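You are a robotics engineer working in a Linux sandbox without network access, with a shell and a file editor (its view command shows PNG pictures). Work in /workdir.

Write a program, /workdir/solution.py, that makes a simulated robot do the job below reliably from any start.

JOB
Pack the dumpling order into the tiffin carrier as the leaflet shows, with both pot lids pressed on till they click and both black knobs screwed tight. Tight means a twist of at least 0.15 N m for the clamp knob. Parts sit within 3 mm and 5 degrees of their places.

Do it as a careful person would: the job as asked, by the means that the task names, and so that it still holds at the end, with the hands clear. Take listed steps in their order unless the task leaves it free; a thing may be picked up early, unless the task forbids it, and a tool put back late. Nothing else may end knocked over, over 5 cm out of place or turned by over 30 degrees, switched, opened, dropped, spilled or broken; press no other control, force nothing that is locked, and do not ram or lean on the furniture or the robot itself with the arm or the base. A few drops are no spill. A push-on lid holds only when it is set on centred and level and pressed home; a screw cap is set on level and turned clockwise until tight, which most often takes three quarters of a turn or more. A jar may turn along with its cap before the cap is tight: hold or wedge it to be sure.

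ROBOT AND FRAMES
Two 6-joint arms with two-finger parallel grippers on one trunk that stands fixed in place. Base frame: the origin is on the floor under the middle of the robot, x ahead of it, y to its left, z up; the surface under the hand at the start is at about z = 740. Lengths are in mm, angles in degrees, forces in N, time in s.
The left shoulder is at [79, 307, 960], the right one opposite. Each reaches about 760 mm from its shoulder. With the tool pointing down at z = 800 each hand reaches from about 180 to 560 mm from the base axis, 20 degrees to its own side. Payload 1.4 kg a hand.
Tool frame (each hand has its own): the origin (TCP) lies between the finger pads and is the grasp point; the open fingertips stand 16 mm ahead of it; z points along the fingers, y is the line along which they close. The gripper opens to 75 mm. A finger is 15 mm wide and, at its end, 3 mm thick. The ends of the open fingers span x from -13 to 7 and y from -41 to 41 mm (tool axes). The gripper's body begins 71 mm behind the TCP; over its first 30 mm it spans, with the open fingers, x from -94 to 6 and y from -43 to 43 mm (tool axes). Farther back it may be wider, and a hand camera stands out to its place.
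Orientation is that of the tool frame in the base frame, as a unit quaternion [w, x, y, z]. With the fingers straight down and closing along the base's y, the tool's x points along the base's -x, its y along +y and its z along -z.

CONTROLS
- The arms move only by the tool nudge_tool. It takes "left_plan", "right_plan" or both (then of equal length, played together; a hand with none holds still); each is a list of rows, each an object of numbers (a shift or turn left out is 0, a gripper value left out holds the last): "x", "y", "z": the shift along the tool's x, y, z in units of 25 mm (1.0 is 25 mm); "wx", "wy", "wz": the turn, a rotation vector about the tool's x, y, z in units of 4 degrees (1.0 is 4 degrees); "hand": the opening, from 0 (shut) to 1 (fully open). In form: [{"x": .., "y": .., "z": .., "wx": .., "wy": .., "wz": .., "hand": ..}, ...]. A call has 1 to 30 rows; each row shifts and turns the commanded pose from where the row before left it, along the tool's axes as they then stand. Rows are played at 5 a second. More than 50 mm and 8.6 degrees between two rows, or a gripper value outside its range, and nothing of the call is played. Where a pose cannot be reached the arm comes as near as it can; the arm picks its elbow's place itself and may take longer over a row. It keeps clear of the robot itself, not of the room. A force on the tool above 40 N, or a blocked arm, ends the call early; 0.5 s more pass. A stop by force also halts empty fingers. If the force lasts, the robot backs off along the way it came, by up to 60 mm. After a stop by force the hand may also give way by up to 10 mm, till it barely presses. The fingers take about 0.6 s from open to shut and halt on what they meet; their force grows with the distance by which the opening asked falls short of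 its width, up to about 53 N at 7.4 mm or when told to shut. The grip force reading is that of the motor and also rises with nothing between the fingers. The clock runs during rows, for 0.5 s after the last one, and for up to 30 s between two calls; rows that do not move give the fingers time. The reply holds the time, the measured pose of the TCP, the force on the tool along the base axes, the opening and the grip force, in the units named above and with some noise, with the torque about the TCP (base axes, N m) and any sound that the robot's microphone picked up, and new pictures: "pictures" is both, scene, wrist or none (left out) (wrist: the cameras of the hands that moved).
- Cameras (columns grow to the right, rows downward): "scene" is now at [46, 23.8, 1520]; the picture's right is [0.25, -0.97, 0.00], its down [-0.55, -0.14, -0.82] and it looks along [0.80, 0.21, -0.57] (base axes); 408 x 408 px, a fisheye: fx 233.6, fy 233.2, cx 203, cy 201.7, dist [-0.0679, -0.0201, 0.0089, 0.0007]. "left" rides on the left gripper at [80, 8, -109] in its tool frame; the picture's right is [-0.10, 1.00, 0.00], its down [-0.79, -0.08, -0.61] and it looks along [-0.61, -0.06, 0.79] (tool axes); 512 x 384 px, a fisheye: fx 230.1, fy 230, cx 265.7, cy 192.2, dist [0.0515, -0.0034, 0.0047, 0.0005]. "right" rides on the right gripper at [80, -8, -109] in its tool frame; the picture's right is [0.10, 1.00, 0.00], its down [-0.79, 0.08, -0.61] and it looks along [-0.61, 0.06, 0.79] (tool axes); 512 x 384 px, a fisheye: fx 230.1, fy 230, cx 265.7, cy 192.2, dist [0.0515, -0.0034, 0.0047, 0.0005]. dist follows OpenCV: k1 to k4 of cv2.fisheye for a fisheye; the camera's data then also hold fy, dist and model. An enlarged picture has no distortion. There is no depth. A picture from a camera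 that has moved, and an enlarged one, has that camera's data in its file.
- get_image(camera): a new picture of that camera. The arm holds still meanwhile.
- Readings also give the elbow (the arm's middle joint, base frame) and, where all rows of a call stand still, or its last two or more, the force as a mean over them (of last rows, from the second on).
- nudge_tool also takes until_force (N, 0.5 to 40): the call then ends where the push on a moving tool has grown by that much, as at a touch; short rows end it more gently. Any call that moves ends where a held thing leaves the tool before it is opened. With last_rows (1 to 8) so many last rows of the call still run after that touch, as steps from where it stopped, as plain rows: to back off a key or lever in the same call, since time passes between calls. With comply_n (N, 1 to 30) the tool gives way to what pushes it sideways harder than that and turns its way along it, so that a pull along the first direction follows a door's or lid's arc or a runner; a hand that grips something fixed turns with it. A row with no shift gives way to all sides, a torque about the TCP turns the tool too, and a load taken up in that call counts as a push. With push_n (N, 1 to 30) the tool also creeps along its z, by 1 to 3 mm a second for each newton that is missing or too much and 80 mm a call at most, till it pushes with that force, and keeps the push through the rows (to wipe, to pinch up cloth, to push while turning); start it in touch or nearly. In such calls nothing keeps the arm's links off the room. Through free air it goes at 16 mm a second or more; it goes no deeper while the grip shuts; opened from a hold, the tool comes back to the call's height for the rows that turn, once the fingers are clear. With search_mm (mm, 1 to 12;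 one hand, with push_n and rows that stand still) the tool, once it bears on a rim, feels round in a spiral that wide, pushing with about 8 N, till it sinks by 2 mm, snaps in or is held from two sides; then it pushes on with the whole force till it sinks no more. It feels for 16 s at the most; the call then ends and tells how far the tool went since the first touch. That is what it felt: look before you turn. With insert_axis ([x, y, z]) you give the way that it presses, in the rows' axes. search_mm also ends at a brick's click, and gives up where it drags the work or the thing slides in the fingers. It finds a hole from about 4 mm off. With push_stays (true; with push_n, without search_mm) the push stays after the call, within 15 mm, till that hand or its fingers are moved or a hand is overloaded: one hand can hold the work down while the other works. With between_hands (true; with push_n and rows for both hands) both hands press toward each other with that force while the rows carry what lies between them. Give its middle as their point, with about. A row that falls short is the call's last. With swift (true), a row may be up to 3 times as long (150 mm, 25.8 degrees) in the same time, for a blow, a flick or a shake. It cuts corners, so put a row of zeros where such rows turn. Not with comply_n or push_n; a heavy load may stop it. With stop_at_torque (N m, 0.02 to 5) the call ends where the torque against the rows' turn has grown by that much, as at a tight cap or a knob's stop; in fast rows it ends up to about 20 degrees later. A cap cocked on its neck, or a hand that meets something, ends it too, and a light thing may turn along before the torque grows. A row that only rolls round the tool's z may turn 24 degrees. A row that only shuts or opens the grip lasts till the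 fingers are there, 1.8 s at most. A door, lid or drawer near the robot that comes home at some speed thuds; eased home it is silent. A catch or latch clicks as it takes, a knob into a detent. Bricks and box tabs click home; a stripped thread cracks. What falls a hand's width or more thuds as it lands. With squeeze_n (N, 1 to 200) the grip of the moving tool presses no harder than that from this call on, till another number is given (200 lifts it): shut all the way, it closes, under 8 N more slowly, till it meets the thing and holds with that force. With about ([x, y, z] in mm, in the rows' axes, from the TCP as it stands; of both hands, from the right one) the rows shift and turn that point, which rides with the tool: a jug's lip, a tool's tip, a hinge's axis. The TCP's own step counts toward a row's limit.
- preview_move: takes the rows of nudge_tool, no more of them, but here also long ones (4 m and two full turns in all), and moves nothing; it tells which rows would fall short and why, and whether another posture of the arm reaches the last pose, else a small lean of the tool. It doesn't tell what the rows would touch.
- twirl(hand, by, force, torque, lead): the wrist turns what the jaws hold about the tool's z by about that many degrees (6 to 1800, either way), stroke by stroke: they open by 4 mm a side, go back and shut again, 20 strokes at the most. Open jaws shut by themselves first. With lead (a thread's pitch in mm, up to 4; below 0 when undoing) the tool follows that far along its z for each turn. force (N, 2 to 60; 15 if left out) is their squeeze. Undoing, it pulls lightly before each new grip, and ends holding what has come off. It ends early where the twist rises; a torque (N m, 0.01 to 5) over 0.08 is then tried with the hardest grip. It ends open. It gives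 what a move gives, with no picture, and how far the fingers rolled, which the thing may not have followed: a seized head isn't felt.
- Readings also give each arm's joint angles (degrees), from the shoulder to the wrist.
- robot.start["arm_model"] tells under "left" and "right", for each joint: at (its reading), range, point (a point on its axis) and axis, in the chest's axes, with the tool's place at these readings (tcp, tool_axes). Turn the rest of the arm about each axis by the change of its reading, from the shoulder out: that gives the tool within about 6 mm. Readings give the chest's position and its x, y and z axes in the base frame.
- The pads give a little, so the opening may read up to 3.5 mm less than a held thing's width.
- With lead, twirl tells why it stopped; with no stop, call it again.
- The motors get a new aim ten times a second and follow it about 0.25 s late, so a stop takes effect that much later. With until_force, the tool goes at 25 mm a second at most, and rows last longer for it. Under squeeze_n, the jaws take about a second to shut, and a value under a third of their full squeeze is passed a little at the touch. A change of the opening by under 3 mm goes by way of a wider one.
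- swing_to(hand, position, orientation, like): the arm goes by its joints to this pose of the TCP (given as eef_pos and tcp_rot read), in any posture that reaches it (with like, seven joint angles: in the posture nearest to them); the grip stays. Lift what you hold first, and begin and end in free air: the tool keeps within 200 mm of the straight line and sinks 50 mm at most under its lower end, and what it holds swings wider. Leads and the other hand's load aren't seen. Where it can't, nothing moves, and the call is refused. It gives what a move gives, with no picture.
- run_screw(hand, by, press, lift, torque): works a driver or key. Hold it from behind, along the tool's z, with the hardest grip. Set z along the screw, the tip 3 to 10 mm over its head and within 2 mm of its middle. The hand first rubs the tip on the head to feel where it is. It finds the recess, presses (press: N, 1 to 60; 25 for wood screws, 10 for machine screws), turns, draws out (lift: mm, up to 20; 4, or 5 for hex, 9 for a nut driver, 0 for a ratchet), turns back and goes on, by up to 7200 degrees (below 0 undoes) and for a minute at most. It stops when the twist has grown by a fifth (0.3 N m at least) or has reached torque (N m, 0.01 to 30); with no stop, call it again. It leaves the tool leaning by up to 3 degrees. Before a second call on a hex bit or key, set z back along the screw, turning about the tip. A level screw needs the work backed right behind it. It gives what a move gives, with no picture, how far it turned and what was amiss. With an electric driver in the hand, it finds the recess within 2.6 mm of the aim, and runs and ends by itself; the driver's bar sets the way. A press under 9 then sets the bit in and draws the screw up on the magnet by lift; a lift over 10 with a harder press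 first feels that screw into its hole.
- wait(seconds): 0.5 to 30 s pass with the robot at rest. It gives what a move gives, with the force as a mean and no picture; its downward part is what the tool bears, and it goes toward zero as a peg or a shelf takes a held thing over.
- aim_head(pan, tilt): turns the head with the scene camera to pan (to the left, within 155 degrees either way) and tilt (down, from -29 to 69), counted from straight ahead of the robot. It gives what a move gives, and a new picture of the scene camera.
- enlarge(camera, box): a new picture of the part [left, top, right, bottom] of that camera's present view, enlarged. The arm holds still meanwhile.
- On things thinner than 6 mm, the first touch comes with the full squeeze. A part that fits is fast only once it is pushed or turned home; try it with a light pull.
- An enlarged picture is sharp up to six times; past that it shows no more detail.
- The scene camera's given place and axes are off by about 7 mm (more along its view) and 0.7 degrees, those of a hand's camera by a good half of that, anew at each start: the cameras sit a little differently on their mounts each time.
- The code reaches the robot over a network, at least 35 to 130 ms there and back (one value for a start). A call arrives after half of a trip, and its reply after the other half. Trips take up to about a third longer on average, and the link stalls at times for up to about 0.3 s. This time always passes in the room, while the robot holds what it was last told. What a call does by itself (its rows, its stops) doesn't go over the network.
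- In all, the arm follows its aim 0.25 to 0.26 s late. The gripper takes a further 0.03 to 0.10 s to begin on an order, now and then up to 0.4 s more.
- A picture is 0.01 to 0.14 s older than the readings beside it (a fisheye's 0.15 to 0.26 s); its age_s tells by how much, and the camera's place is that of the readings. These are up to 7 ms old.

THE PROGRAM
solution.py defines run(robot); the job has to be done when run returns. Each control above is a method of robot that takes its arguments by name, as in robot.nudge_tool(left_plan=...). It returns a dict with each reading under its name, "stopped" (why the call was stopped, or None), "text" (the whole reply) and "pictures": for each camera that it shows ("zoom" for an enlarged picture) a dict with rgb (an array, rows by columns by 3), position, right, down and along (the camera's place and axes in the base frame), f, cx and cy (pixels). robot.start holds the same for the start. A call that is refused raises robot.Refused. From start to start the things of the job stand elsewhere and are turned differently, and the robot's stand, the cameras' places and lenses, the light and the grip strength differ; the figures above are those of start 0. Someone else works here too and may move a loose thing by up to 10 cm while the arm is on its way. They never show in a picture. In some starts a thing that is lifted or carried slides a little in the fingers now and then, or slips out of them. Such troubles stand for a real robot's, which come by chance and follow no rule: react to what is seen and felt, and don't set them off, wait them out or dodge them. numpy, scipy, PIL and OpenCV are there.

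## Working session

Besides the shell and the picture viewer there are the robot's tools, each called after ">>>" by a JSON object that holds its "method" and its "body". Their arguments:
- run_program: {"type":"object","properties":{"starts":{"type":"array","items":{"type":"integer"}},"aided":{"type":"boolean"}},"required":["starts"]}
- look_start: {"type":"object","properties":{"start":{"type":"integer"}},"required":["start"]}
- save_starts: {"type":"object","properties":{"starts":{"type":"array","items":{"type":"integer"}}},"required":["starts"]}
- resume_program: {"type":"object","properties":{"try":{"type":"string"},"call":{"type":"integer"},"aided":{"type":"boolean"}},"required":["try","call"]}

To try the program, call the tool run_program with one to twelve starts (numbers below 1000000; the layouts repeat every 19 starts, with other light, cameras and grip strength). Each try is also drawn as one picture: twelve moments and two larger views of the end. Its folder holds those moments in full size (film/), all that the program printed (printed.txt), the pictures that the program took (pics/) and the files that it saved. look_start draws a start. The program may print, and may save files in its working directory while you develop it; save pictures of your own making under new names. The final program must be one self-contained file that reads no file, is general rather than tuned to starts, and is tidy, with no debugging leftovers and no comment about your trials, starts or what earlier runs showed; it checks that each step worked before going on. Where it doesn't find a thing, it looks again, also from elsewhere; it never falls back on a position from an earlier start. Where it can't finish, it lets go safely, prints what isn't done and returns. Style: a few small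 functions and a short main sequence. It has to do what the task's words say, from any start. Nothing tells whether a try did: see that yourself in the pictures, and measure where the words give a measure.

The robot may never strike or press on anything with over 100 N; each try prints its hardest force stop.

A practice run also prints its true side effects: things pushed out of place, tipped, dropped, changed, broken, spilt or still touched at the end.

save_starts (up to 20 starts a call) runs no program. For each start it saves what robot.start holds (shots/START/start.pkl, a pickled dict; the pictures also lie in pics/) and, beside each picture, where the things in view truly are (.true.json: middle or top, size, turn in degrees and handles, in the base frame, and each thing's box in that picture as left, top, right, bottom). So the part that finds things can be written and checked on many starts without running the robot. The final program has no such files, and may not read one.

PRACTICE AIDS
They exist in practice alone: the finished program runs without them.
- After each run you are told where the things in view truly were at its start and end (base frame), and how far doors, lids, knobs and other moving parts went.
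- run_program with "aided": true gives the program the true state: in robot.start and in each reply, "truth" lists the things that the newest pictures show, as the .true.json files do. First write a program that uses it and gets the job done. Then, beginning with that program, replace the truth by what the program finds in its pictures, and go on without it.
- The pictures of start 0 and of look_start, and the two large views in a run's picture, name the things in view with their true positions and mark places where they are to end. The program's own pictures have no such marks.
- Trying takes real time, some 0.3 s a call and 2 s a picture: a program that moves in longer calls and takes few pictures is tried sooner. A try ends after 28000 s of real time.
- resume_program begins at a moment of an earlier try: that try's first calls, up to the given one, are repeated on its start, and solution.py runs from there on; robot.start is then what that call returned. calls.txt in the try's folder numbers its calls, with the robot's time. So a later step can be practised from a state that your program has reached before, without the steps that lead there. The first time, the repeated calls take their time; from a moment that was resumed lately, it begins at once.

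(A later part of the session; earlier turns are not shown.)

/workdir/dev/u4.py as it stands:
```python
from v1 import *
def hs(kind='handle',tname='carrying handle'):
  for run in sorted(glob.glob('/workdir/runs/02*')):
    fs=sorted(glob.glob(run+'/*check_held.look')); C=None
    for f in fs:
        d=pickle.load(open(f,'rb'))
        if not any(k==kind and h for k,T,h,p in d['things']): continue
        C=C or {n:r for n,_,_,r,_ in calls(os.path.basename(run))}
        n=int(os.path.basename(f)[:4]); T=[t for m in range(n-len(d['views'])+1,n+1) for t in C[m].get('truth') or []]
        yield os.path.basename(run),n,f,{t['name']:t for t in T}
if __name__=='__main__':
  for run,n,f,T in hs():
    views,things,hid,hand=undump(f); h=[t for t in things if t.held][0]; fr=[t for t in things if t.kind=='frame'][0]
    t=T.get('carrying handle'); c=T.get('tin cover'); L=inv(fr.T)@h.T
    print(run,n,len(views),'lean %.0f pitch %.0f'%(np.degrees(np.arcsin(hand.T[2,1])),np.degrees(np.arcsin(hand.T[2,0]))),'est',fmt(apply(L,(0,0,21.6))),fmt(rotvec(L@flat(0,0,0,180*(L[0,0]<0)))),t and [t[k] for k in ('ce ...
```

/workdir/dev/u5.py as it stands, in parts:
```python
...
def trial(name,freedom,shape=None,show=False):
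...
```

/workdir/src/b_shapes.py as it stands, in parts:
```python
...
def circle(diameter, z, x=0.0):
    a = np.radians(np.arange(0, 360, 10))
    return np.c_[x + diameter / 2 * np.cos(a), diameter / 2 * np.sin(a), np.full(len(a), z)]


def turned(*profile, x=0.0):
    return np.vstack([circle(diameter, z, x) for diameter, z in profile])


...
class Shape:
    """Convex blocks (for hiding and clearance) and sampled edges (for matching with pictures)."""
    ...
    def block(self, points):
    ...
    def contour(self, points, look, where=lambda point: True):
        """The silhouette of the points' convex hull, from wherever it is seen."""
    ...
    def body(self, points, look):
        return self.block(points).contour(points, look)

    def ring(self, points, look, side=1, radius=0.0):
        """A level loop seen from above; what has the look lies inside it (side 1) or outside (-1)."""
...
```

View /workdir/pics/a.png

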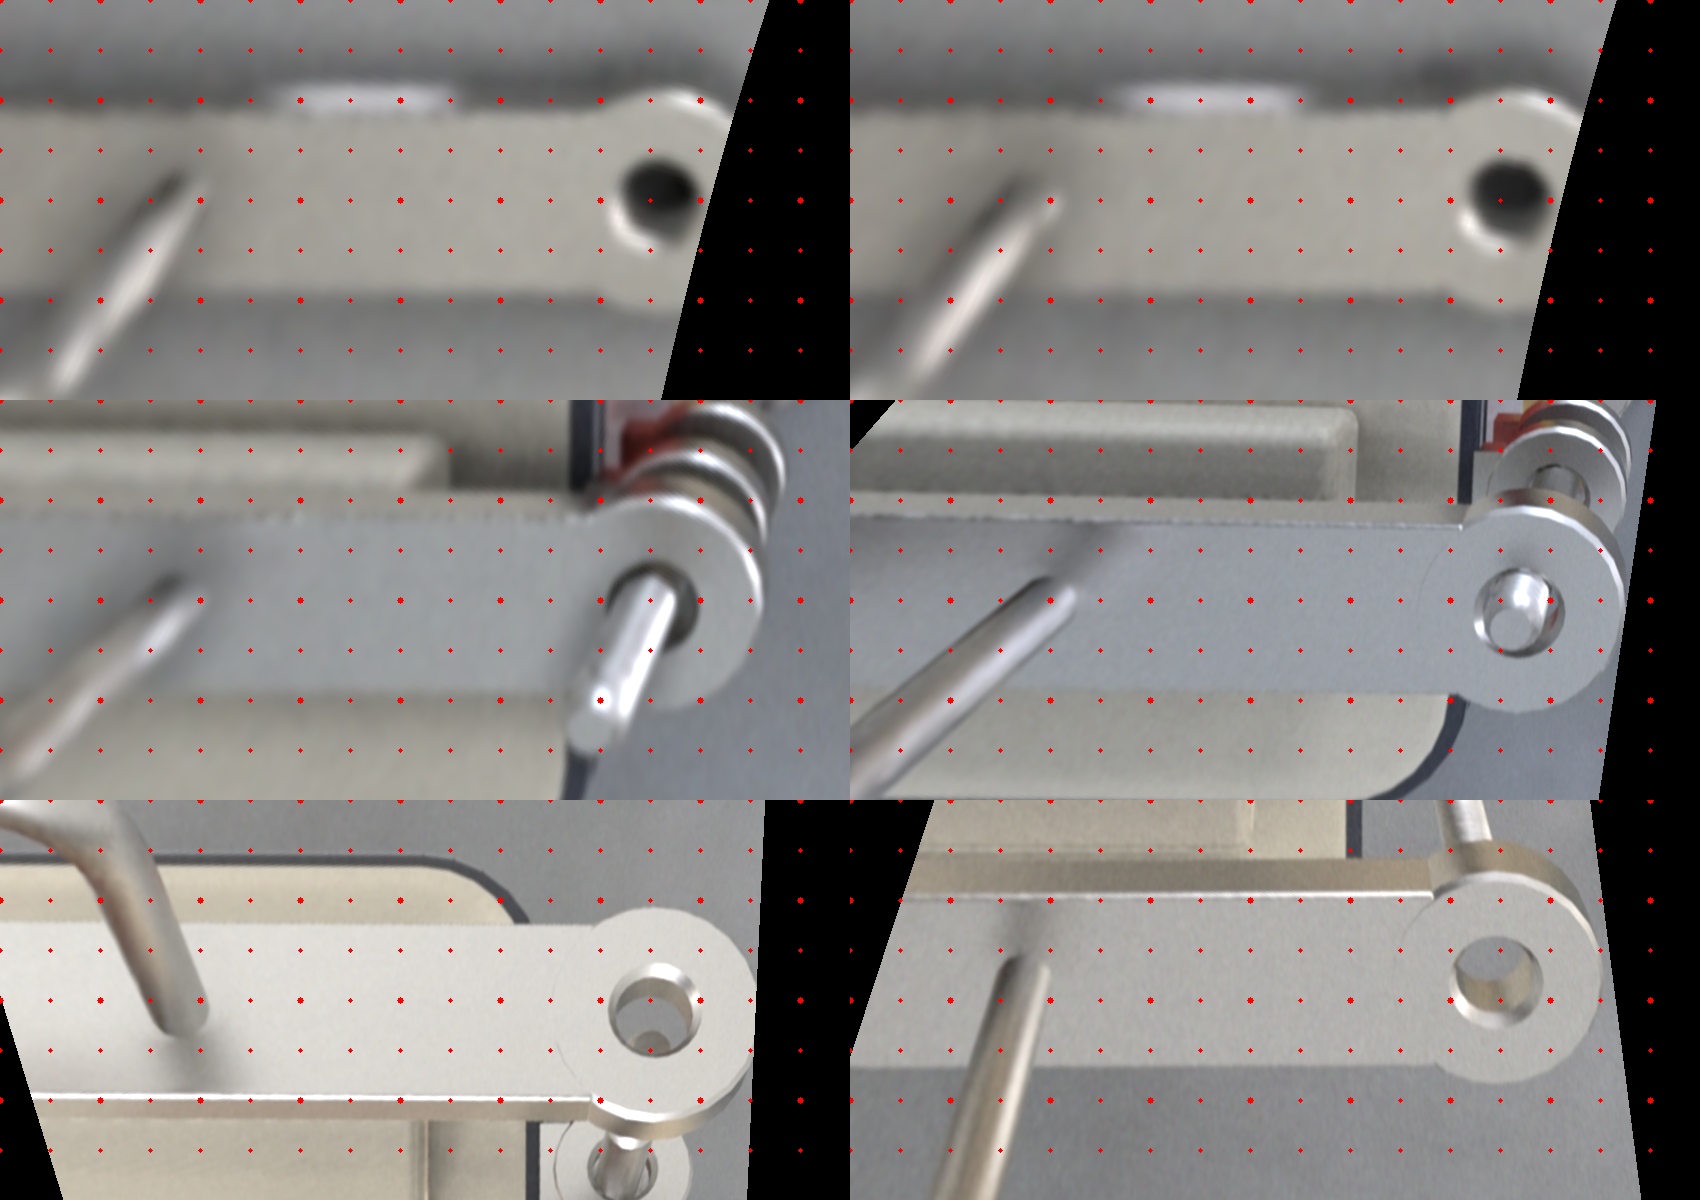

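```bash
cd /workdir/dev; export OMP_NUM_THREADS=1 OPENBLAS_NUM_THREADS=1; cat > u7.py <<'E'
from u5 import *
def mk(look='any',half=8.75,eye=21.1,hole=9,bar=36,dia=14.4,ln=34,post=True):
    s=Shape().block(box((-88,88),(-half,half),(0,STRAP))).block(box((-51,51),(-2.5,2.5),(STRAP,38.3)))
    s.contour(box((-86,86),(-half,half),(STRAP-.3,STRAP)),look,where=lambda p:abs(p[0])<85)
    s.body(turned((dia,-ln),(dia,ln))[:,::-1]+(0,0,bar),'wood')
    for x in (-1,1):
        s.block(turned((eye,0),(eye,STRAP),x=x*ROD)[::3]).ring(circle(hole,STRAP,x*ROD),'any')
        s.contour(turned((eye,STRAP-.3),(eye,STRAP),x=x*ROD),look,where=lambda p:abs(p[0])>91)
        if post: s.contour(turned((5,6),(5,28),x=49*x),'any',where=lambda p:7<p[2]<27)
    return s
if __name__=='__main__':
    trial('any',np.array([1.5,.5,1.5,3,1,.5]),mk(),show=True)
    trial('light',np.array([1.5,.5,1.5,3,1,.5]),mk('light'))
E
python3 u7.py
```

```text
## any
start7 854 0.94 [-0.5 -0.9 0.6] [1.2 2.3 0.7] | rot [0.5 -1.4 1.1] tilt 1.5/1 pitch 0.3 dyaw 0.1 err [-0.0 -0.8 -2.0]
start7 864 0.91 [-0.5 -0.9 -0.0] [1.0 1.4 0.6] | rot [0.7 -1.7 0.7] tilt 1.9/1 pitch 0.6 dyaw -0.3 err [-0.6 -0.5 -0.9]
start7 870 0.92 [-0.5 -0.9 0.0] [0.9 1.5 0.6] | rot [1.0 -1.4 0.6] tilt 1.7/1 pitch 0.6 dyaw -0.4 err [-0.5 0.1 -0.8]
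start7 880 0.93 [-0.4 -0.9 -0.0] [0.9 1.4 0.6] | rot [1.1 -1.0 0.5] tilt 1.5/1 pitch 0.0 dyaw 0.5 err [-1.0 -0.5 -1.0]
start7 886 0.91 [-0.5 -0.8 -0.0] [0.7 1.5 0.5] | rot [0.3 -0.9 0.7] tilt 0.9/1 pitch 0.0 dyaw -0.3 err [-0.3 -0.2 -0.8]
start7 895 0.91 [-0.5 -0.9 0.1] [1.0 1.4 0.6] | rot [1.0 -1.0 0.4] tilt 1.4/1 pitch 0.0 dyaw 0.4 err [-0.2 -0.6 -1.2]
start0 718 0.85 [-0.9 1.2 1.0] [-0.2 1.7 -0.2] | rot [-0.1 -0.4 -1.1] tilt 0.4/2 pitch 1.4 dyaw -1.1 err [-0.1 0.3 -1.2]
start0 724 0.85 [-1.7 1.5 0.9] [-2.0 1.4 -0.8] | rot [1.7 1.2 -1.1] tilt 2.0/1 pitch 0.3 dyaw -1.1 err [-0.5 0.6 -1.7]
start0 732 0.87 [-1.7 1.5 1.0] [-2.1 1.4 -0.8] | rot [2.5 1.8 -1.6] tilt 3.0/2 pitch 0.6 dyaw -0.6 err [-0.4 0.6 -1.9]
start0 737 0.85 [-1.6 1.5 0.9] [-1.9 1.4 -0.8] | rot [1.9 1.8 -2.1] tilt 2.6/1 pitch 0.6 dyaw -1.1 err [0.0 0.2 -2.0]
start21 940 0.72 [1.5 0.4 -0.0] [-3.6 -2.1 -0.9] | rot [3.4 -0.8 1.9] tilt 3.5/2 pitch 2.2 dyaw 0.9 err [-2.3 -0.7 -1.3]
start21 948 0.87 [0.8 0.1 -0.8] [1.2 -1.4 0.0] | rot [-1.3 -1.9 0.5] tilt 2.3/3 pitch 3.3 dyaw -0.5 err [-1.5 0.4 -0.3]
start21 956 0.86 [1.1 0.0 -0.7] [0.7 -1.9 0.2] | rot [-0.7 -3.3 2.1] tilt 3.3/4 pitch 4.2 dyaw 0.1 err [-0.9 0.4 -1.0]
start21 963 0.76 [1.0 0.0 -0.7] [1.0 -1.7 0.1] | rot [-1.0 -1.5 1.0] tilt 1.8/3 pitch 2.5 dyaw 0.0 err [-1.4 0.0 -0.6]
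start21 970 0.86 [0.9 0.1 -0.7] [0.8 -1.7 0.1] | rot [0.6 -0.6 0.5] tilt 0.9/2 pitch 1.7 dyaw -0.5 err [-0.7 0.1 -0.9]
## light
start7 854 0.94 [-0.5 -0.9 0.6] [1.2 2.3 0.7] | rot [0.6 -1.4 1.1] tilt 1.5/1 pitch 0.3 dyaw 0.1 err [-0.0 -0.8 -2.0]
start7 864 0.91 [-0.5 -0.9 -0.0] [1.0 1.4 0.6] | rot [0.7 -1.7 0.7] tilt 1.9/1 pitch 0.6 dyaw -0.3 err [-0.6 -0.5 -0.9]
start7 870 0.92 [-0.5 -0.9 0.0] [0.9 1.5 0.6] | rot [1.1 -1.4 0.6] tilt 1.8/1 pitch 0.6 dyaw -0.4 err [-0.5 0.1 -0.9]
start7 880 0.93 [-0.5 -0.9 0.0] [0.9 1.4 0.6] | rot [1.1 -1.0 0.5] tilt 1.5/1 pitch 0.0 dyaw 0.5 err [-1.0 -0.5 -1.0]
start7 886 0.90 [-0.5 -0.8 -0.0] [0.7 1.5 0.5] | rot [0.3 -0.9 0.7] tilt 0.9/1 pitch 0.0 dyaw -0.3 err [-0.3 -0.2 -0.8]
start7 895 0.91 [-0.5 -0.9 0.1] [1.0 1.4 0.6] | rot [1.0 -1.0 0.4] tilt 1.4/1 pitch 0.0 dyaw 0.4 err [-0.2 -0.6 -1.1]
start0 718 0.83 [-0.9 1.2 1.0] [-0.1 1.7 -0.2] | rot [-0.2 -0.4 -1.2] tilt 0.4/2 pitch 1.4 dyaw -1.2 err [-0.1 0.2 -1.1]
start0 724 0.83 [-1.6 1.5 0.8] [-1.8 1.5 -0.7] | rot [1.5 1.1 -1.2] tilt 1.9/1 pitch 0.3 dyaw -1.2 err [-0.6 0.6 -1.6]
start0 732 0.84 [-1.6 1.5 0.9] [-2.0 1.4 -0.8] | rot [2.3 1.8 -1.6] tilt 2.9/2 pitch 0.6 dyaw -0.6 err [-0.4 0.6 -1.9]
start0 737 0.83 [-1.6 1.5 0.9] [-1.8 1.4 -0.8] | rot [1.8 1.8 -2.2] tilt 2.5/1 pitch 0.6 dyaw -1.2 err [-0.0 0.2 -2.0]
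start21 940 0.72 [1.5 0.4 -0.0] [-3.6 -2.0 -0.9] | rot [3.4 -0.8 1.9] tilt 3.5/2 pitch 2.2 dyaw 0.9 err [-2.3 -0.7 -1.3]
start21 948 0.76 [0.8 0.1 -0.8] [1.2 -1.3 0.0] | rot [-1.3 -1.8 0.4] tilt 2.2/3 pitch 3.3 dyaw -0.6 err [-1.5 0.4 -0.3]
start21 956 0.76 [1.1 0.1 -0.6] [0.4 -1.9 0.1] | rot [-0.4 -3.3 2.1] tilt 3.3/4 pitch 4.2 dyaw 0.1 err [-0.9 0.4 -1.0]
start21 963 0.65 [0.9 0.1 -0.8] [1.4 -1.4 0.1] | rot [-1.3 -1.2 0.9] tilt 1.8/3 pitch 2.5 dyaw -0.1 err [-1.4 0.1 -0.6]
start21 970 0.65 [0.9 0.1 -0.7] [0.9 -1.5 0.0] | rot [0.6 -0.4 0.3] tilt 0.7/2 pitch 1.7 dyaw -0.7 err [-0.7 0.1 -0.9]
```

View /workdir/pics/a.png

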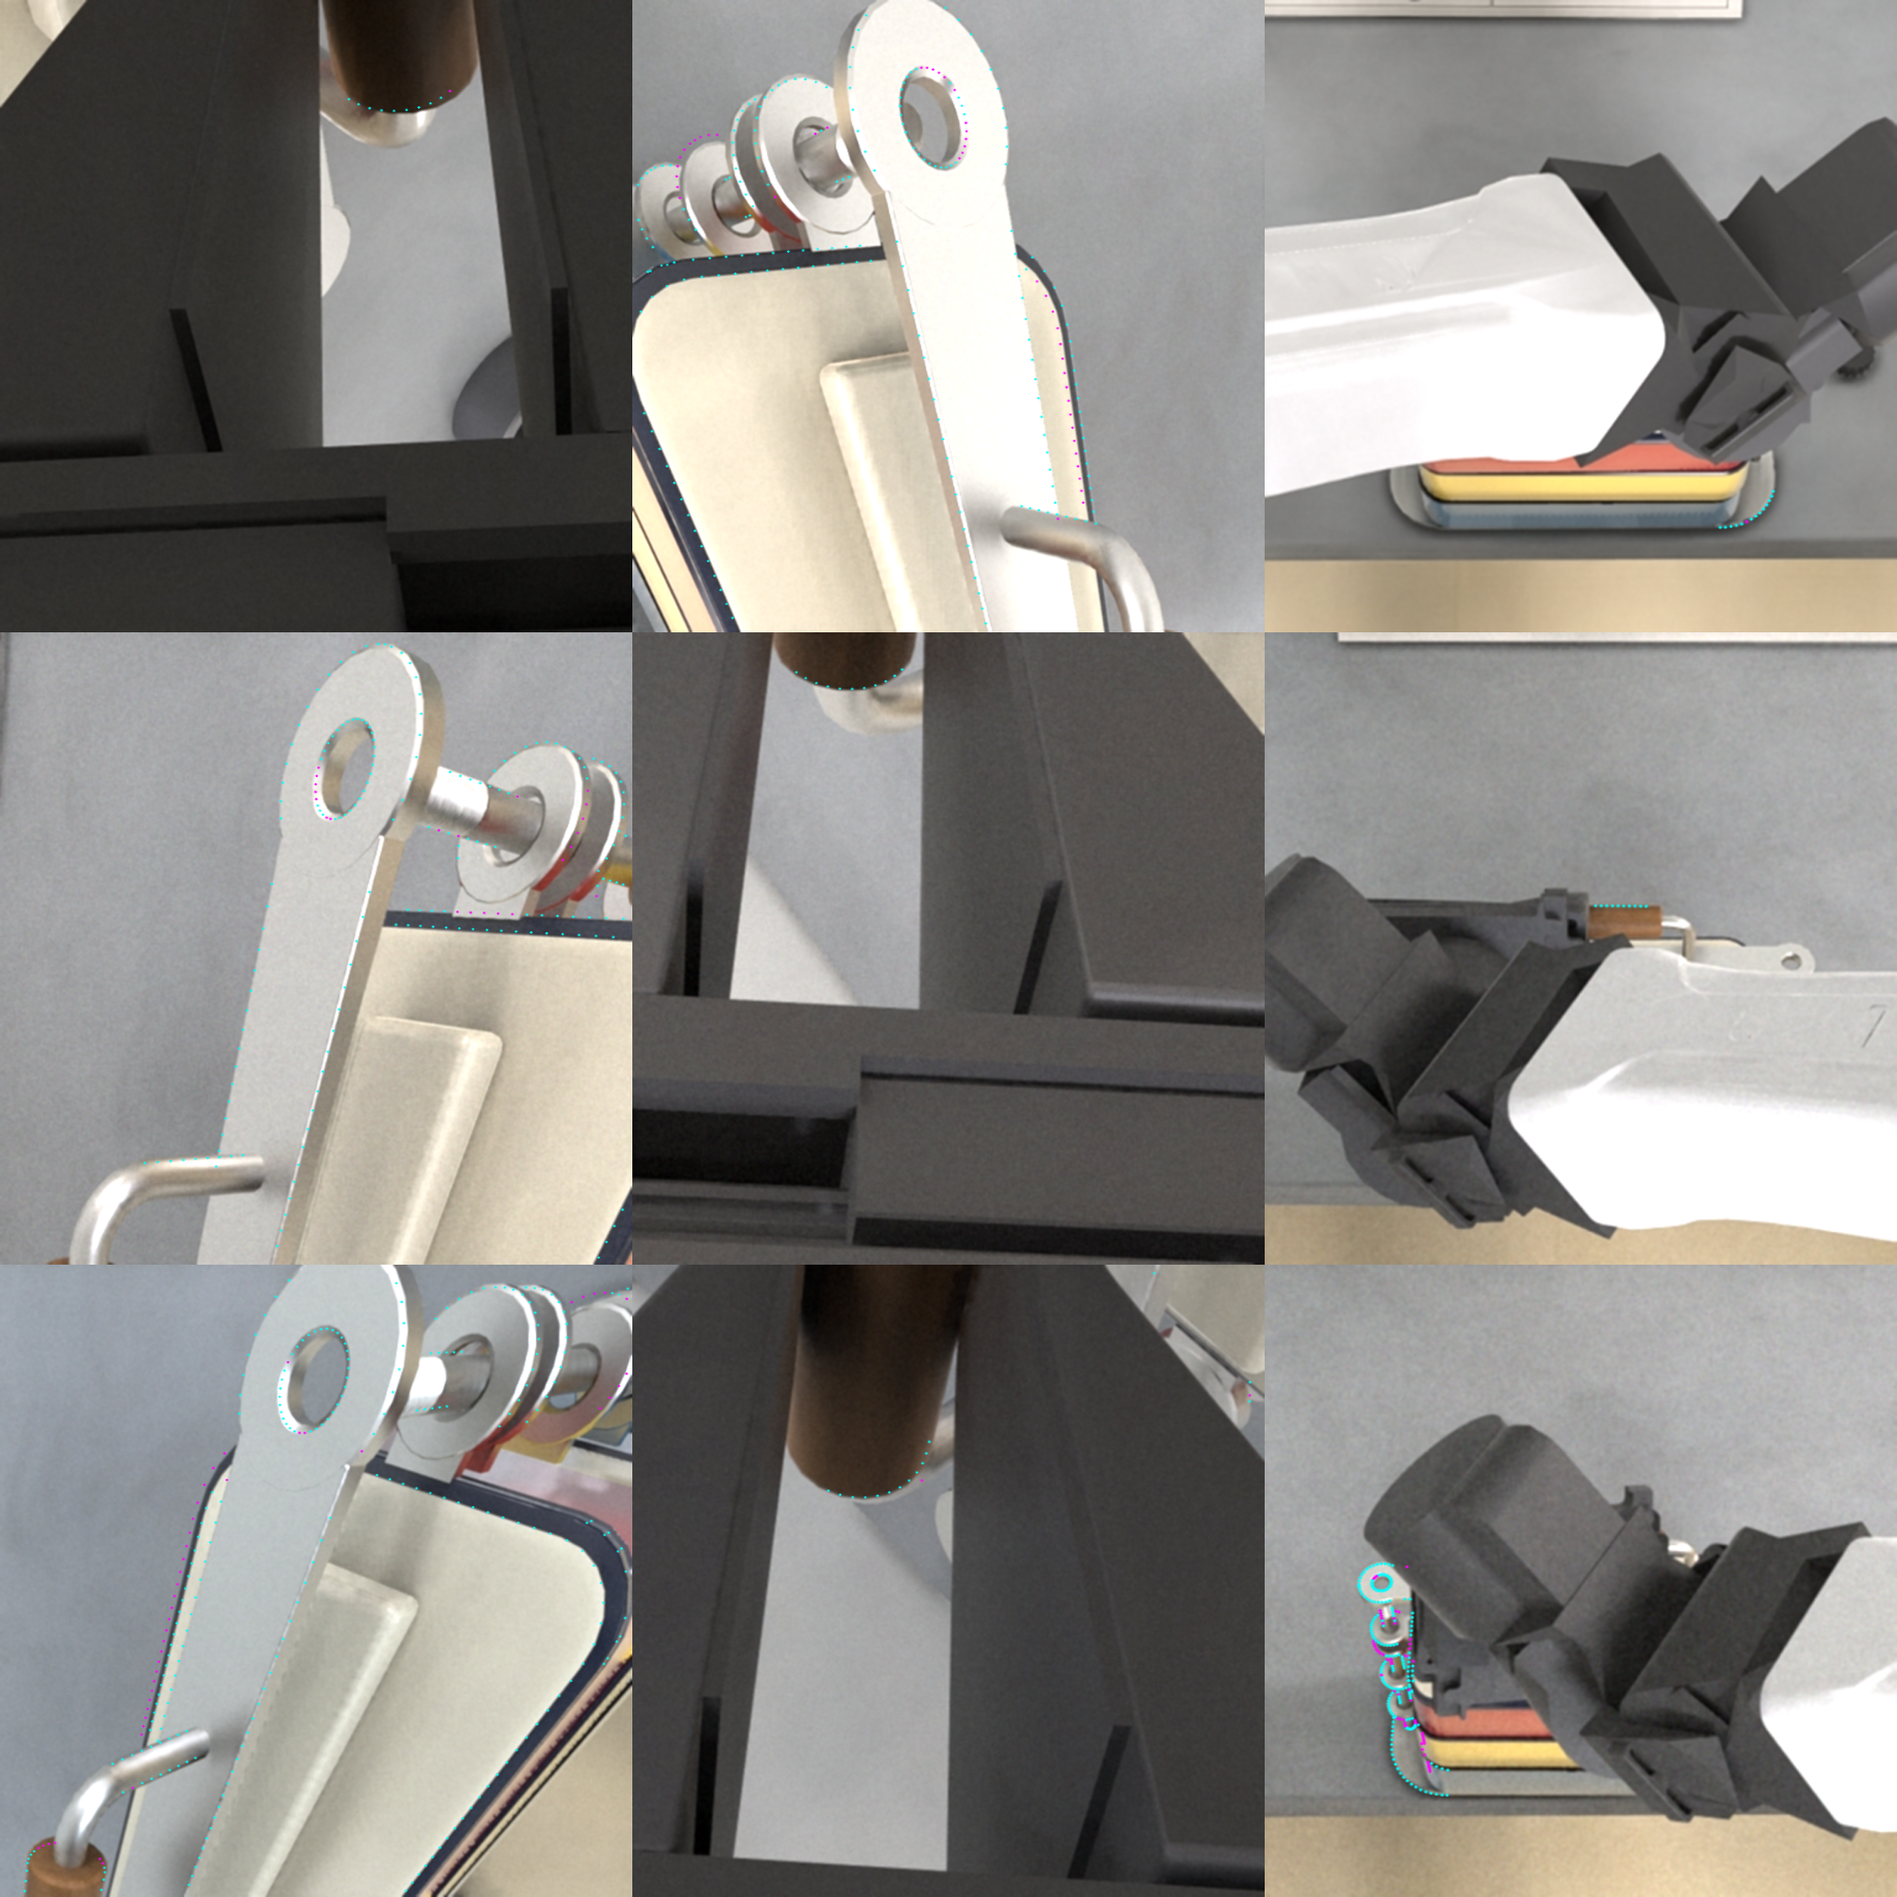

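```bash
cd /workdir/dev; export OMP_NUM_THREADS=1 OPENBLAS_NUM_THREADS=1; cat > u8.py <<'E'
from u7 import *
import io,contextlib,re,multiprocessing
def one(k):
    b=io.StringIO()
    with contextlib.redirect_stdout(b): trial('',np.array([1.5,.5,1.5,k.pop('roll',2),1,.5]),mk(**k))
    R=[[l.split()[0]]+[float(x) for x in re.findall(r'-?\d+\.?\d*',l[7:])] for l in b.getvalue().split('\n')[1:-1]]
    out=''
    for s in ('start7','start0','start21'):
        A=np.array([r[1:] for r in R if r[0]==s][1:]); out+=' | sh %.2f dpitch %.1f dyaw %.1f err %s'%(A[:,1].mean(),(abs(A[:,9])-A[:,13]).mean(),A[:,14].mean(),fmt(A[:,15:18].mean(0)))
    return out
K=[{},dict(half=8.55),dict(half=8.95),dict(eye=20.6),dict(eye=21.5),dict(bar=35.3),dict(bar=36.7),dict(ln=33.3),dict(ln=34.7),dict(dia=14),dict(hole=8.5),dict(post=False)]
for k,o in zip(K,multiprocessing.Pool(2).map(one,[dict(k) for k in K])): print('%-14s'%str(k)[1:-1],o)
E
python3 u8.py
```

```text
                | sh 0.92 dpitch 1.0 dyaw -0.0 err [-0.5 -0.3 -1.0] | sh 0.86 dpitch 1.1 dyaw -0.9 err [-0.3 0.5 -1.9] | sh 0.84 dpitch -1.1 dyaw -0.2 err [-1.1 0.2 -0.7]
'half': 8.55    | sh 0.90 dpitch 1.2 dyaw 0.0 err [-0.5 -0.4 -1.1] | sh 0.87 dpitch 1.1 dyaw -0.9 err [-0.2 0.5 -1.9] | sh 0.85 dpitch -1.2 dyaw -0.3 err [-1.1 0.3 -0.7]
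'half': 8.95    | sh 0.93 dpitch 0.9 dyaw -0.0 err [-0.6 -0.3 -0.9] | sh 0.85 dpitch 1.0 dyaw -0.9 err [-0.5 0.4 -1.7] | sh 0.84 dpitch -1.1 dyaw -0.2 err [-1.2 0.2 -0.7]
'eye': 20.6     | sh 0.90 dpitch 1.1 dyaw -0.1 err [-0.5 -0.4 -1.2] | sh 0.86 dpitch 1.2 dyaw -1.1 err [-0.4 0.4 -1.7] | sh 0.83 dpitch -1.1 dyaw -0.1 err [-1.1 0.2 -0.7]
'eye': 21.5     | sh 0.91 dpitch 0.7 dyaw -0.1 err [-0.5 -0.3 -0.9] | sh 0.86 dpitch 1.0 dyaw -0.8 err [-0.3 0.5 -2.0] | sh 0.84 dpitch -1.0 dyaw -0.1 err [-1.2 0.1 -0.6]
'bar': 35.3     | sh 0.91 dpitch 0.8 dyaw -0.1 err [-0.6 -0.3 -0.4] | sh 0.86 dpitch 0.9 dyaw -0.8 err [-0.4 0.6 -1.4] | sh 0.85 dpitch -0.9 dyaw -0.1 err [-1.3 0.1 0.1]
'bar': 36.7     | sh 0.91 dpitch 1.1 dyaw 0.1 err [-0.4 -0.3 -1.5] | sh 0.85 dpitch 1.3 dyaw -1.1 err [-0.3 0.4 -2.4] | sh 0.82 dpitch -1.4 dyaw -0.4 err [-0.9 0.4 -1.4]
'ln': 33.3      | sh 0.91 dpitch 0.6 dyaw -0.1 err [-0.9 -0.3 -0.4] | sh 0.86 dpitch 0.8 dyaw -0.6 err [-0.8 0.4 -1.5] | sh 0.82 dpitch -1.2 dyaw -0.3 err [-1.4 0.2 -0.4]
'ln': 34.7      | sh 0.93 dpitch 1.3 dyaw 0.2 err [-0.2 -0.4 -1.5] | sh 0.86 dpitch 1.1 dyaw -1.1 err [0.2 0.5 -2.3] | sh 0.86 dpitch -1.2 dyaw -0.3 err [-0.9 0.3 -0.9]
'dia': 14       | sh 0.90 dpitch 0.9 dyaw -0.1 err [-0.7 -0.3 -0.8] | sh 0.86 dpitch 1.0 dyaw -0.8 err [-0.4 0.5 -1.8] | sh 0.83 dpitch -1.2 dyaw -0.3 err [-1.2 0.2 -0.5]
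'hole': 8.5     | sh 0.93 dpitch 0.7 dyaw 0.3 err [-0.4 -0.3 -0.7] | sh 0.90 dpitch 1.2 dyaw -1.1 err [-0.5 0.3 -1.7] | sh 0.85 dpitch -1.1 dyaw -0.3 err [-1.3 -0.0 -0.6]
'post': False   | sh 0.93 dpitch 0.1 dyaw -0.5 err [-0.6 0.1 -0.9] | sh 0.88 dpitch 0.1 dyaw 0.0 err [-0.4 -0.2 -1.8] | sh 0.86 dpitch -0.1 dyaw 0.4 err [-1.0 -0.1 -0.8]
```

```bash
cd /workdir; wc -l src/*.py; cat src/a_geometry.py src/b_shapes.py
```

```text
   76 src/a_geometry.py
  249 src/b_shapes.py
  159 src/c_vision.py
  152 src/d_survey.py
  234 src/e_arm.py
  142 src/f_world.py
  297 src/g_plan.py
  387 src/h_moves.py
  156 src/i_main.py
 1852 total
"""Packs the dumpling order into the tiffin carrier, in the leaflet's order."""
import collections
import contextlib
import functools
import itertools

import cv2
import numpy as np
from numpy.linalg import inv, norm
from scipy import ndimage
from scipy.linalg import block_diag
from scipy.spatial import ConvexHull
from scipy.spatial.transform import Rotation

# ---------------------------------------------------------------- geometry (mm, degrees)

TABLE = 740.0
UP = np.array([0.0, 0.0, 1.0])
DOWN = np.diag([-1.0, 1.0, -1.0])       # tool axes with the fingers straight down


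def rot(*vector):
    """The turn by a rotation vector: three numbers, or an array of any number of vectors."""
    v = np.array(vector if len(vector) == 3 else vector[0], float)
    return Rotation.from_rotvec(v.reshape(-1, 3), degrees=True).as_matrix().reshape(v.shape + (3,))


def rotvec(R):
    return Rotation.from_matrix(R[:3, :3]).as_rotvec(degrees=True)


def pose(p=(0, 0, 0), R=np.eye(3)):
    T = np.zeros(np.broadcast_shapes(np.shape(p)[:-1], R.shape[:-2]) + (4, 4))
    T[..., :3, :3], T[..., :3, 3], T[..., 3, 3] = R, p, 1
    return T


def flat(x, y, z, yaw=0.0):
    return pose((x, y, z), rot(0, 0, yaw))


def apply(T, points):
    return np.asarray(points) @ T[..., :3, :3].swapaxes(-1, -2) + (T[..., None, :3, 3] if T.ndim > 2 else T[:3, 3])


def shifted(T, shift, turn=(0, 0, 0)):
    """T shifted along, and turned on the spot about, the base axes."""
    return pose(T[..., :3, 3] + shift, rot(turn) @ T[..., :3, :3])


def backed(T, distance):
    """A tool pose drawn back along the fingers."""
    return T @ pose(-np.multiply.outer(distance, UP))


def gap(A, B):
    """The shift and turn (base axes) that take pose A to pose B."""
    return np.r_[B[:3, 3] - A[:3, 3], rotvec(B[:3, :3] @ A[:3, :3].T)]


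def unit(v):
    return v / (norm(v, axis=-1, keepdims=True) + 1e-12)


def wrap(angle, period=360):
    return (angle + period / 2) % period - period / 2


def yaw_of(T):
    return np.degrees(np.arctan2(T[1, 0], T[0, 0]))


def tilt_of(T):
    return np.degrees(np.arccos(np.clip(T[..., 2, 2], -1, 1)))


# ---------------------------------------------------------------- the shapes of the parts

# How an edge shows: its inner side has a hue (centre, half width, least saturation) or a brightness.
HUES = {"red": (0, 13, .35), "sauce": (20, 11, .4), "wood": (25, 10, .35), "yellow": (47, 11, .35),
        "leaf": (82, 22, .3), "green": (134, 20, .3), "blue": (207, 14, .3), "navy": (224, 14, .4),
        "cream": (42, 22, .1)}
LOOKS = list(HUES) + ["light", "dark", "any"]


def outline(length, width, radius, z, x=0.0, steps=9):
    """Points round a level rectangle with rounded corners, anticlockwise."""
    points = []
    for k, (sx, sy) in enumerate([(1, 1), (-1, 1), (-1, -1), (1, -1)]):
        a = np.radians(90 * k + np.linspace(0, 90, steps))
        points.append(np.c_[x + sx * (length / 2 - radius) + radius * np.cos(a),
                            sy * (width / 2 - radius) + radius * np.sin(a), np.full(steps, z)])
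    return np.vstack(points)


def circle(diameter, z, x=0.0):
    a = np.radians(np.arange(0, 360, 10))
    return np.c_[x + diameter / 2 * np.cos(a), diameter / 2 * np.sin(a), np.full(len(a), z)]


def turned(*profile, x=0.0):
    return np.vstack([circle(diameter, z, x) for diameter, z in profile])


def box(xs, ys, zs):
    return np.array(list(itertools.product(xs, ys, zs)), float)


class Shape:
    """Convex blocks (for hiding and clearance) and sampled edges (for matching with pictures)."""

    def __init__(self, period=180):
        self.period = period            # turn after which it looks the same; 0 for a round thing
        self.blocks, self.corners = [], np.zeros((0, 3))
        self.edges = np.zeros((0, 15))  # point, tangent, two normals, tube radius, is a ring, look

    def _edge(self, a, b, n1, n2, radius, ring, look):
        count = max(1, round(norm(b - a) / 2.5))
        rest = np.r_[unit(b - a), n1, n2, radius, ring, LOOKS.index(look)]
        return [np.r_[a + (b - a) * (k + .5) / count, rest] for k in range(count)]

    def block(self, points):
        planes = np.unique(ConvexHull(points).equations.round(4), axis=0)
        middle = (points.min(0) + points.max(0)) / 2
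        self.blocks.append((points, planes, middle, norm(points - middle, axis=1).max()))
        self.corners = np.vstack([self.corners, points])
        self.size = norm(self.corners, axis=1).max()
        self.big = self.size > 50
        return self

    @functools.lru_cache(None)
    def cloud(self, spacing):
        """Points all over the blocks' faces."""
        points = []
        for block, *_ in self.blocks:
            for corners in block[ConvexHull(block).simplices]:
                n = int(norm(corners - np.roll(corners, 1, 0), axis=1).max() / spacing) + 1
                points.append(np.array([(i, j, n - i - j) for i in range(n + 1) for j in range(n + 1 - i)]) @ corners / n)
        points = np.vstack([self.corners] + points)
        return points[np.unique((points / spacing).round(), axis=0, return_index=True)[1]]

    def contour(self, points, look, where=lambda point: True):
        """The silhouette of the points' convex hull, from wherever it is seen."""
        hull, rows = ConvexHull(points), []
        for face, neighbours in enumerate(hull.neighbors):
            for k, other in enumerate(neighbours):
                n1, n2 = hull.equations[face, :3], hull.equations[other, :3]
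                if other > face and n1 @ n2 < .9999:
                    rows += self._edge(*points[np.delete(hull.simplices[face], k)], n1, n2, 0, 0, look)
        self.edges = np.vstack([self.edges] + [row for row in rows if where(row)])
        return self

    def body(self, points, look):
        return self.block(points).contour(points, look)

    def ring(self, points, look, side=1, radius=0.0):
        """A level loop seen from above; what has the look lies inside it (side 1) or outside (-1)."""
        rows = []
        for a, b in zip(points, np.roll(points, -1, 0)):
            rows += self._edge(a, b, UP, side * np.cross(unit(b - a), UP), radius, 1, look)
        self.edges = np.vstack([self.edges] + rows)
        return self


ROD, ROD_TOP = 96.0, 151.0              # from the middle to a rod or an eye; a rod's height
PLATE, TIN_HEIGHT, TIN_FLOOR, EYE_TOP, RIDGE, STRAP, BAR = 7.0, 36.0, 4.0, 27.6, 14.0, 5.0, 36.0
LID_SEAT, THREAD_TOP, KNOB_SEAT = 20.0, 138.5, 134.0     # a lid over its tin's foot; a knob loose and tight
BAYS, RINGS = (-49.5, 49.5, 0.0), (-55.0, 55.0)


def with_eyes(shape, diameter, low, high, rim=2.5):
    for x in (-ROD, ROD):
        shape.block(turned((diameter, low), (diameter, high), x=x)[::3]).ring(circle(6.8, high, x), "light", -1)
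        shape.contour(turned((diameter, high - rim), (diameter, high), x=x), "light", where=lambda p: abs(p[0]) > 91)
    return shape


def tin_shape(colour):
    shape = Shape().block(box((-80, 80), (-37, 37), (0, TIN_FLOOR)))
    outer, inner = outline(170, 84, 16, 0, steps=3), outline(165, 79, 13.5, 0, steps=3)
    for k in range(len(outer)):
        foot = np.vstack([outer[[k - 1, k]], inner[[k - 1, k]]])
        shape.block(np.vstack([foot, foot + TIN_HEIGHT * UP]))
    shape.contour(np.vstack([outline(167.3, 81.1, 15, z) for z in (0, 34.6)]), colour, where=lambda p: p[2] < 30)
    rim = outline(167.7, 81.6, 14.8, 34.6)
    shape.ring(rim, colour, 1, -1.4).ring(rim, "dark", 1, 1.4)
    return with_eyes(shape, 18.6, EYE_TOP - 3, EYE_TOP)


def frame_shape():
    shape = Shape().block(np.vstack([outline(212, 80.5, 31, z, steps=4) for z in (0, PLATE)]))
    shape.ring(outline(212, 80.5, 31, 4), "light")
    for x in (-ROD, ROD):
        rod = turned((5.8, PLATE), (5.8, ROD_TOP - 2.5), (4, ROD_TOP - .3), x=x)
        shape.block(rod[::3]).contour(rod, "any")
    return shape


def cover_shape():
    shape = Shape().block(np.vstack([outline(170, 84, 16, z, steps=3) for z in (0, 2.5)]))
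    shape.block(box((-75, 75), (-11.5, 11.5), (2.5, RIDGE))).ring(outline(166.3, 80.4, 14.6, 2.7), "light")
    shape.contour(np.vstack([outline(170.5, 85, 16.5, z) for z in (.5, 3)]), "dark")
    return with_eyes(shape, 18.3, 0, 2.5)


def handle_shape():
    shape = Shape().block(box((-88, 88), (-9.3, 9.3), (0, STRAP))).block(box((-51, 51), (-2.5, 2.5), (STRAP, 38.3)))
    shape.contour(box((-86, 86), (-9.3, 9.3), (STRAP - .5, STRAP)), "light", where=lambda p: abs(p[0]) < 85)
    shape.body(turned((14.4, -34), (14.4, 34))[:, ::-1] + (0, 0, BAR), "wood")
    return with_eyes(shape, 20.7, 0, STRAP, .5)


def parcel_shape(width=27.7):
    """A parcel, squeezed to this width."""
    layers = [(64, 22, 3, 0), (67.4, 27, 3, 4), (67, 27.7, 3, 8), (62, 26.5, 3, 12), (51, 20.6, 3, 14.5)]
    coarse, fine = (np.vstack([outline(*layer, steps=steps) for layer in layers]) * (1, width / 27.7, 1) for steps in (2, 3))
    return Shape().block(coarse).contour(fine, "leaf")


def round_shape(look, *profile, sunk=0.0):
    """A turned part; sunk lowers its block's top below a ring that is seen there."""
    points = turned(*profile)
    shape = Shape(0).contour(points, look)
    return shape.block(np.minimum(points, (99, 99, profile[-1][1] - sunk))[::3])


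SHAPES = {
    "frame": frame_shape(), "blue tin": tin_shape("blue"), "yellow tin": tin_shape("yellow"),
    "red tin": tin_shape("red"), "cover": cover_shape(), "handle": handle_shape(), "parcel": parcel_shape(),
    "pot": round_shape("any", (33.3, 0), (38.2, 9), (38.2, 22), sunk=1).ring(circle(33.8, 21.6), "sauce"),
    "dish": round_shape("navy", (25.5, 0), (35, 10), (35, 20), sunk=2.5).ring(circle(30.2, 18.2), "red"),
    "lid": round_shape("green", (44.7, 0), (45, 9), (44, 10)),
    "knob": round_shape("dark", (18.7, 0), (25.7, 6), (25.7, 14)),
}


@functools.lru_cache(None)
def hand_shape(width):
    """The gripper in its tool frame, opened to this width."""
    shape = Shape().block(box((-94, 6), (-43, 43), (-101, -71))).block(box((-76, -12), (-32, 32), (-195, -101)))
    tip, knee, root = box((-7, 7), (0, 3), [16]), box((-22, 8), (0, 7), [-12]), box((-70, 8), (0, 26), [-71])
    for side, piece in itertools.product((-1, 1), (np.vstack([tip, knee]), np.vstack([knee, root]))):
        shape.block((piece + (0, width / 2, 0)) * (1, side, 1))
    return shape


CAMERA_SHAPE = Shape().block(box((62, 98), (-25, 25), (-130, -94))).block(box((-12, 62), (-17, 17), (-132, -102)))
FOREARM_SHAPE, WRIST_SHAPE = (Shape().block(box(xs, (-32, 32), zs))
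                              for xs, zs in (((-30, 275), (20, 92)), ((-30, 104), (-35, 45))))


def fingertips_shape(width):
    """The outline of the two fingertips as their camera sees it."""
    tip = np.vstack([box((-2.7, 7.9), (-1, 1.6), [11.6]), box((-20.6, 8), [-.7], [-8]), box((-8, 8), [5.1], [-8])])
    shape = Shape().block(box((-40, 40), (-40, 40), (0, 1)))
    for side in (-1, 1):
        shape.contour((tip + (0, width / 2, 0)) * (1, side, 1), "dark", where=lambda p: p[2] > -7)
    return shape


class Thing:
    """A part, hand or camera, with its pose relative to what carries it (None: the room)."""
    margin = 0.7                        # how far round it edges count as hidden

    def __init__(self, kind, T, parent=None):
        self.kind, self.shape, self.parent, self.local = kind, SHAPES.get(kind), None, T
        self.attach(parent)

    @property
    def T(self):
        return self.parent.T @ self.local if self.parent else self.local

    @T.setter
    def T(self, T):
        T = inv(self.parent.T) @ T if self.parent else T
        self.local = pose(T[:3, 3], rot(rotvec(T)))

    @property
    def at(self):
        return self.T[:3, 3]

    def attach(self, parent):
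        T = self.T
        self.parent = parent
        self.T = T

    @contextlib.contextmanager
    def supposed(self, T):
        """Has it at T for the time being."""
        local, self.T = self.local, T
        try:
            yield
        finally:
            self.local = local

    def rides_on(self, other):
        return self is other or bool(self.parent and self.parent.rides_on(other))

    def may_hide(self, other, eye):
        sights = np.array([self.at, other.at]) - eye
        ranges = norm(sights, axis=1)
        sizes = np.array([self.shape.size, other.shape.size]) / ranges
        return sizes.max() >= 1 or np.arccos(min(sights[0] @ sights[1] / ranges.prod(), 1)) < np.arcsin(sizes).sum()

    def hides(self, points, eye, margin=-0.8):
        """Which of the points it hides from the eye."""
        back = inv(self.T)
        points, eye = apply(back, points), apply(back, eye)
        rays, hidden = eye - points, np.zeros(len(points), bool)
        for _, planes, middle, radius in self.shape.blocks:
            t = np.clip(((middle - points) * rays).sum(1) / (rays * rays).sum(1), 0, 1)
            near = np.flatnonzero(norm(points + t[:, None] * rays - middle, axis=1) < radius + margin + 1)
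            if len(near):
                out = points[near] @ planes[:, :3].T + planes[:, 3] - margin
                rate = rays[near] @ planes[:, :3].T + 1e-12
                enter = np.where(rate < 0, -out / rate, 0).max(1)
                hidden[near] |= enter < np.where(rate > 0, -out / rate, 1).min(1)
        return hidden

    def distance(self, points):
        """About how far each point lies outside it."""
        points = apply(inv(self.T), points)
        return np.min([(points @ planes[:, :3].T + planes[:, 3]).max(1) for _, planes, _, _ in self.shape.blocks], 0)
```

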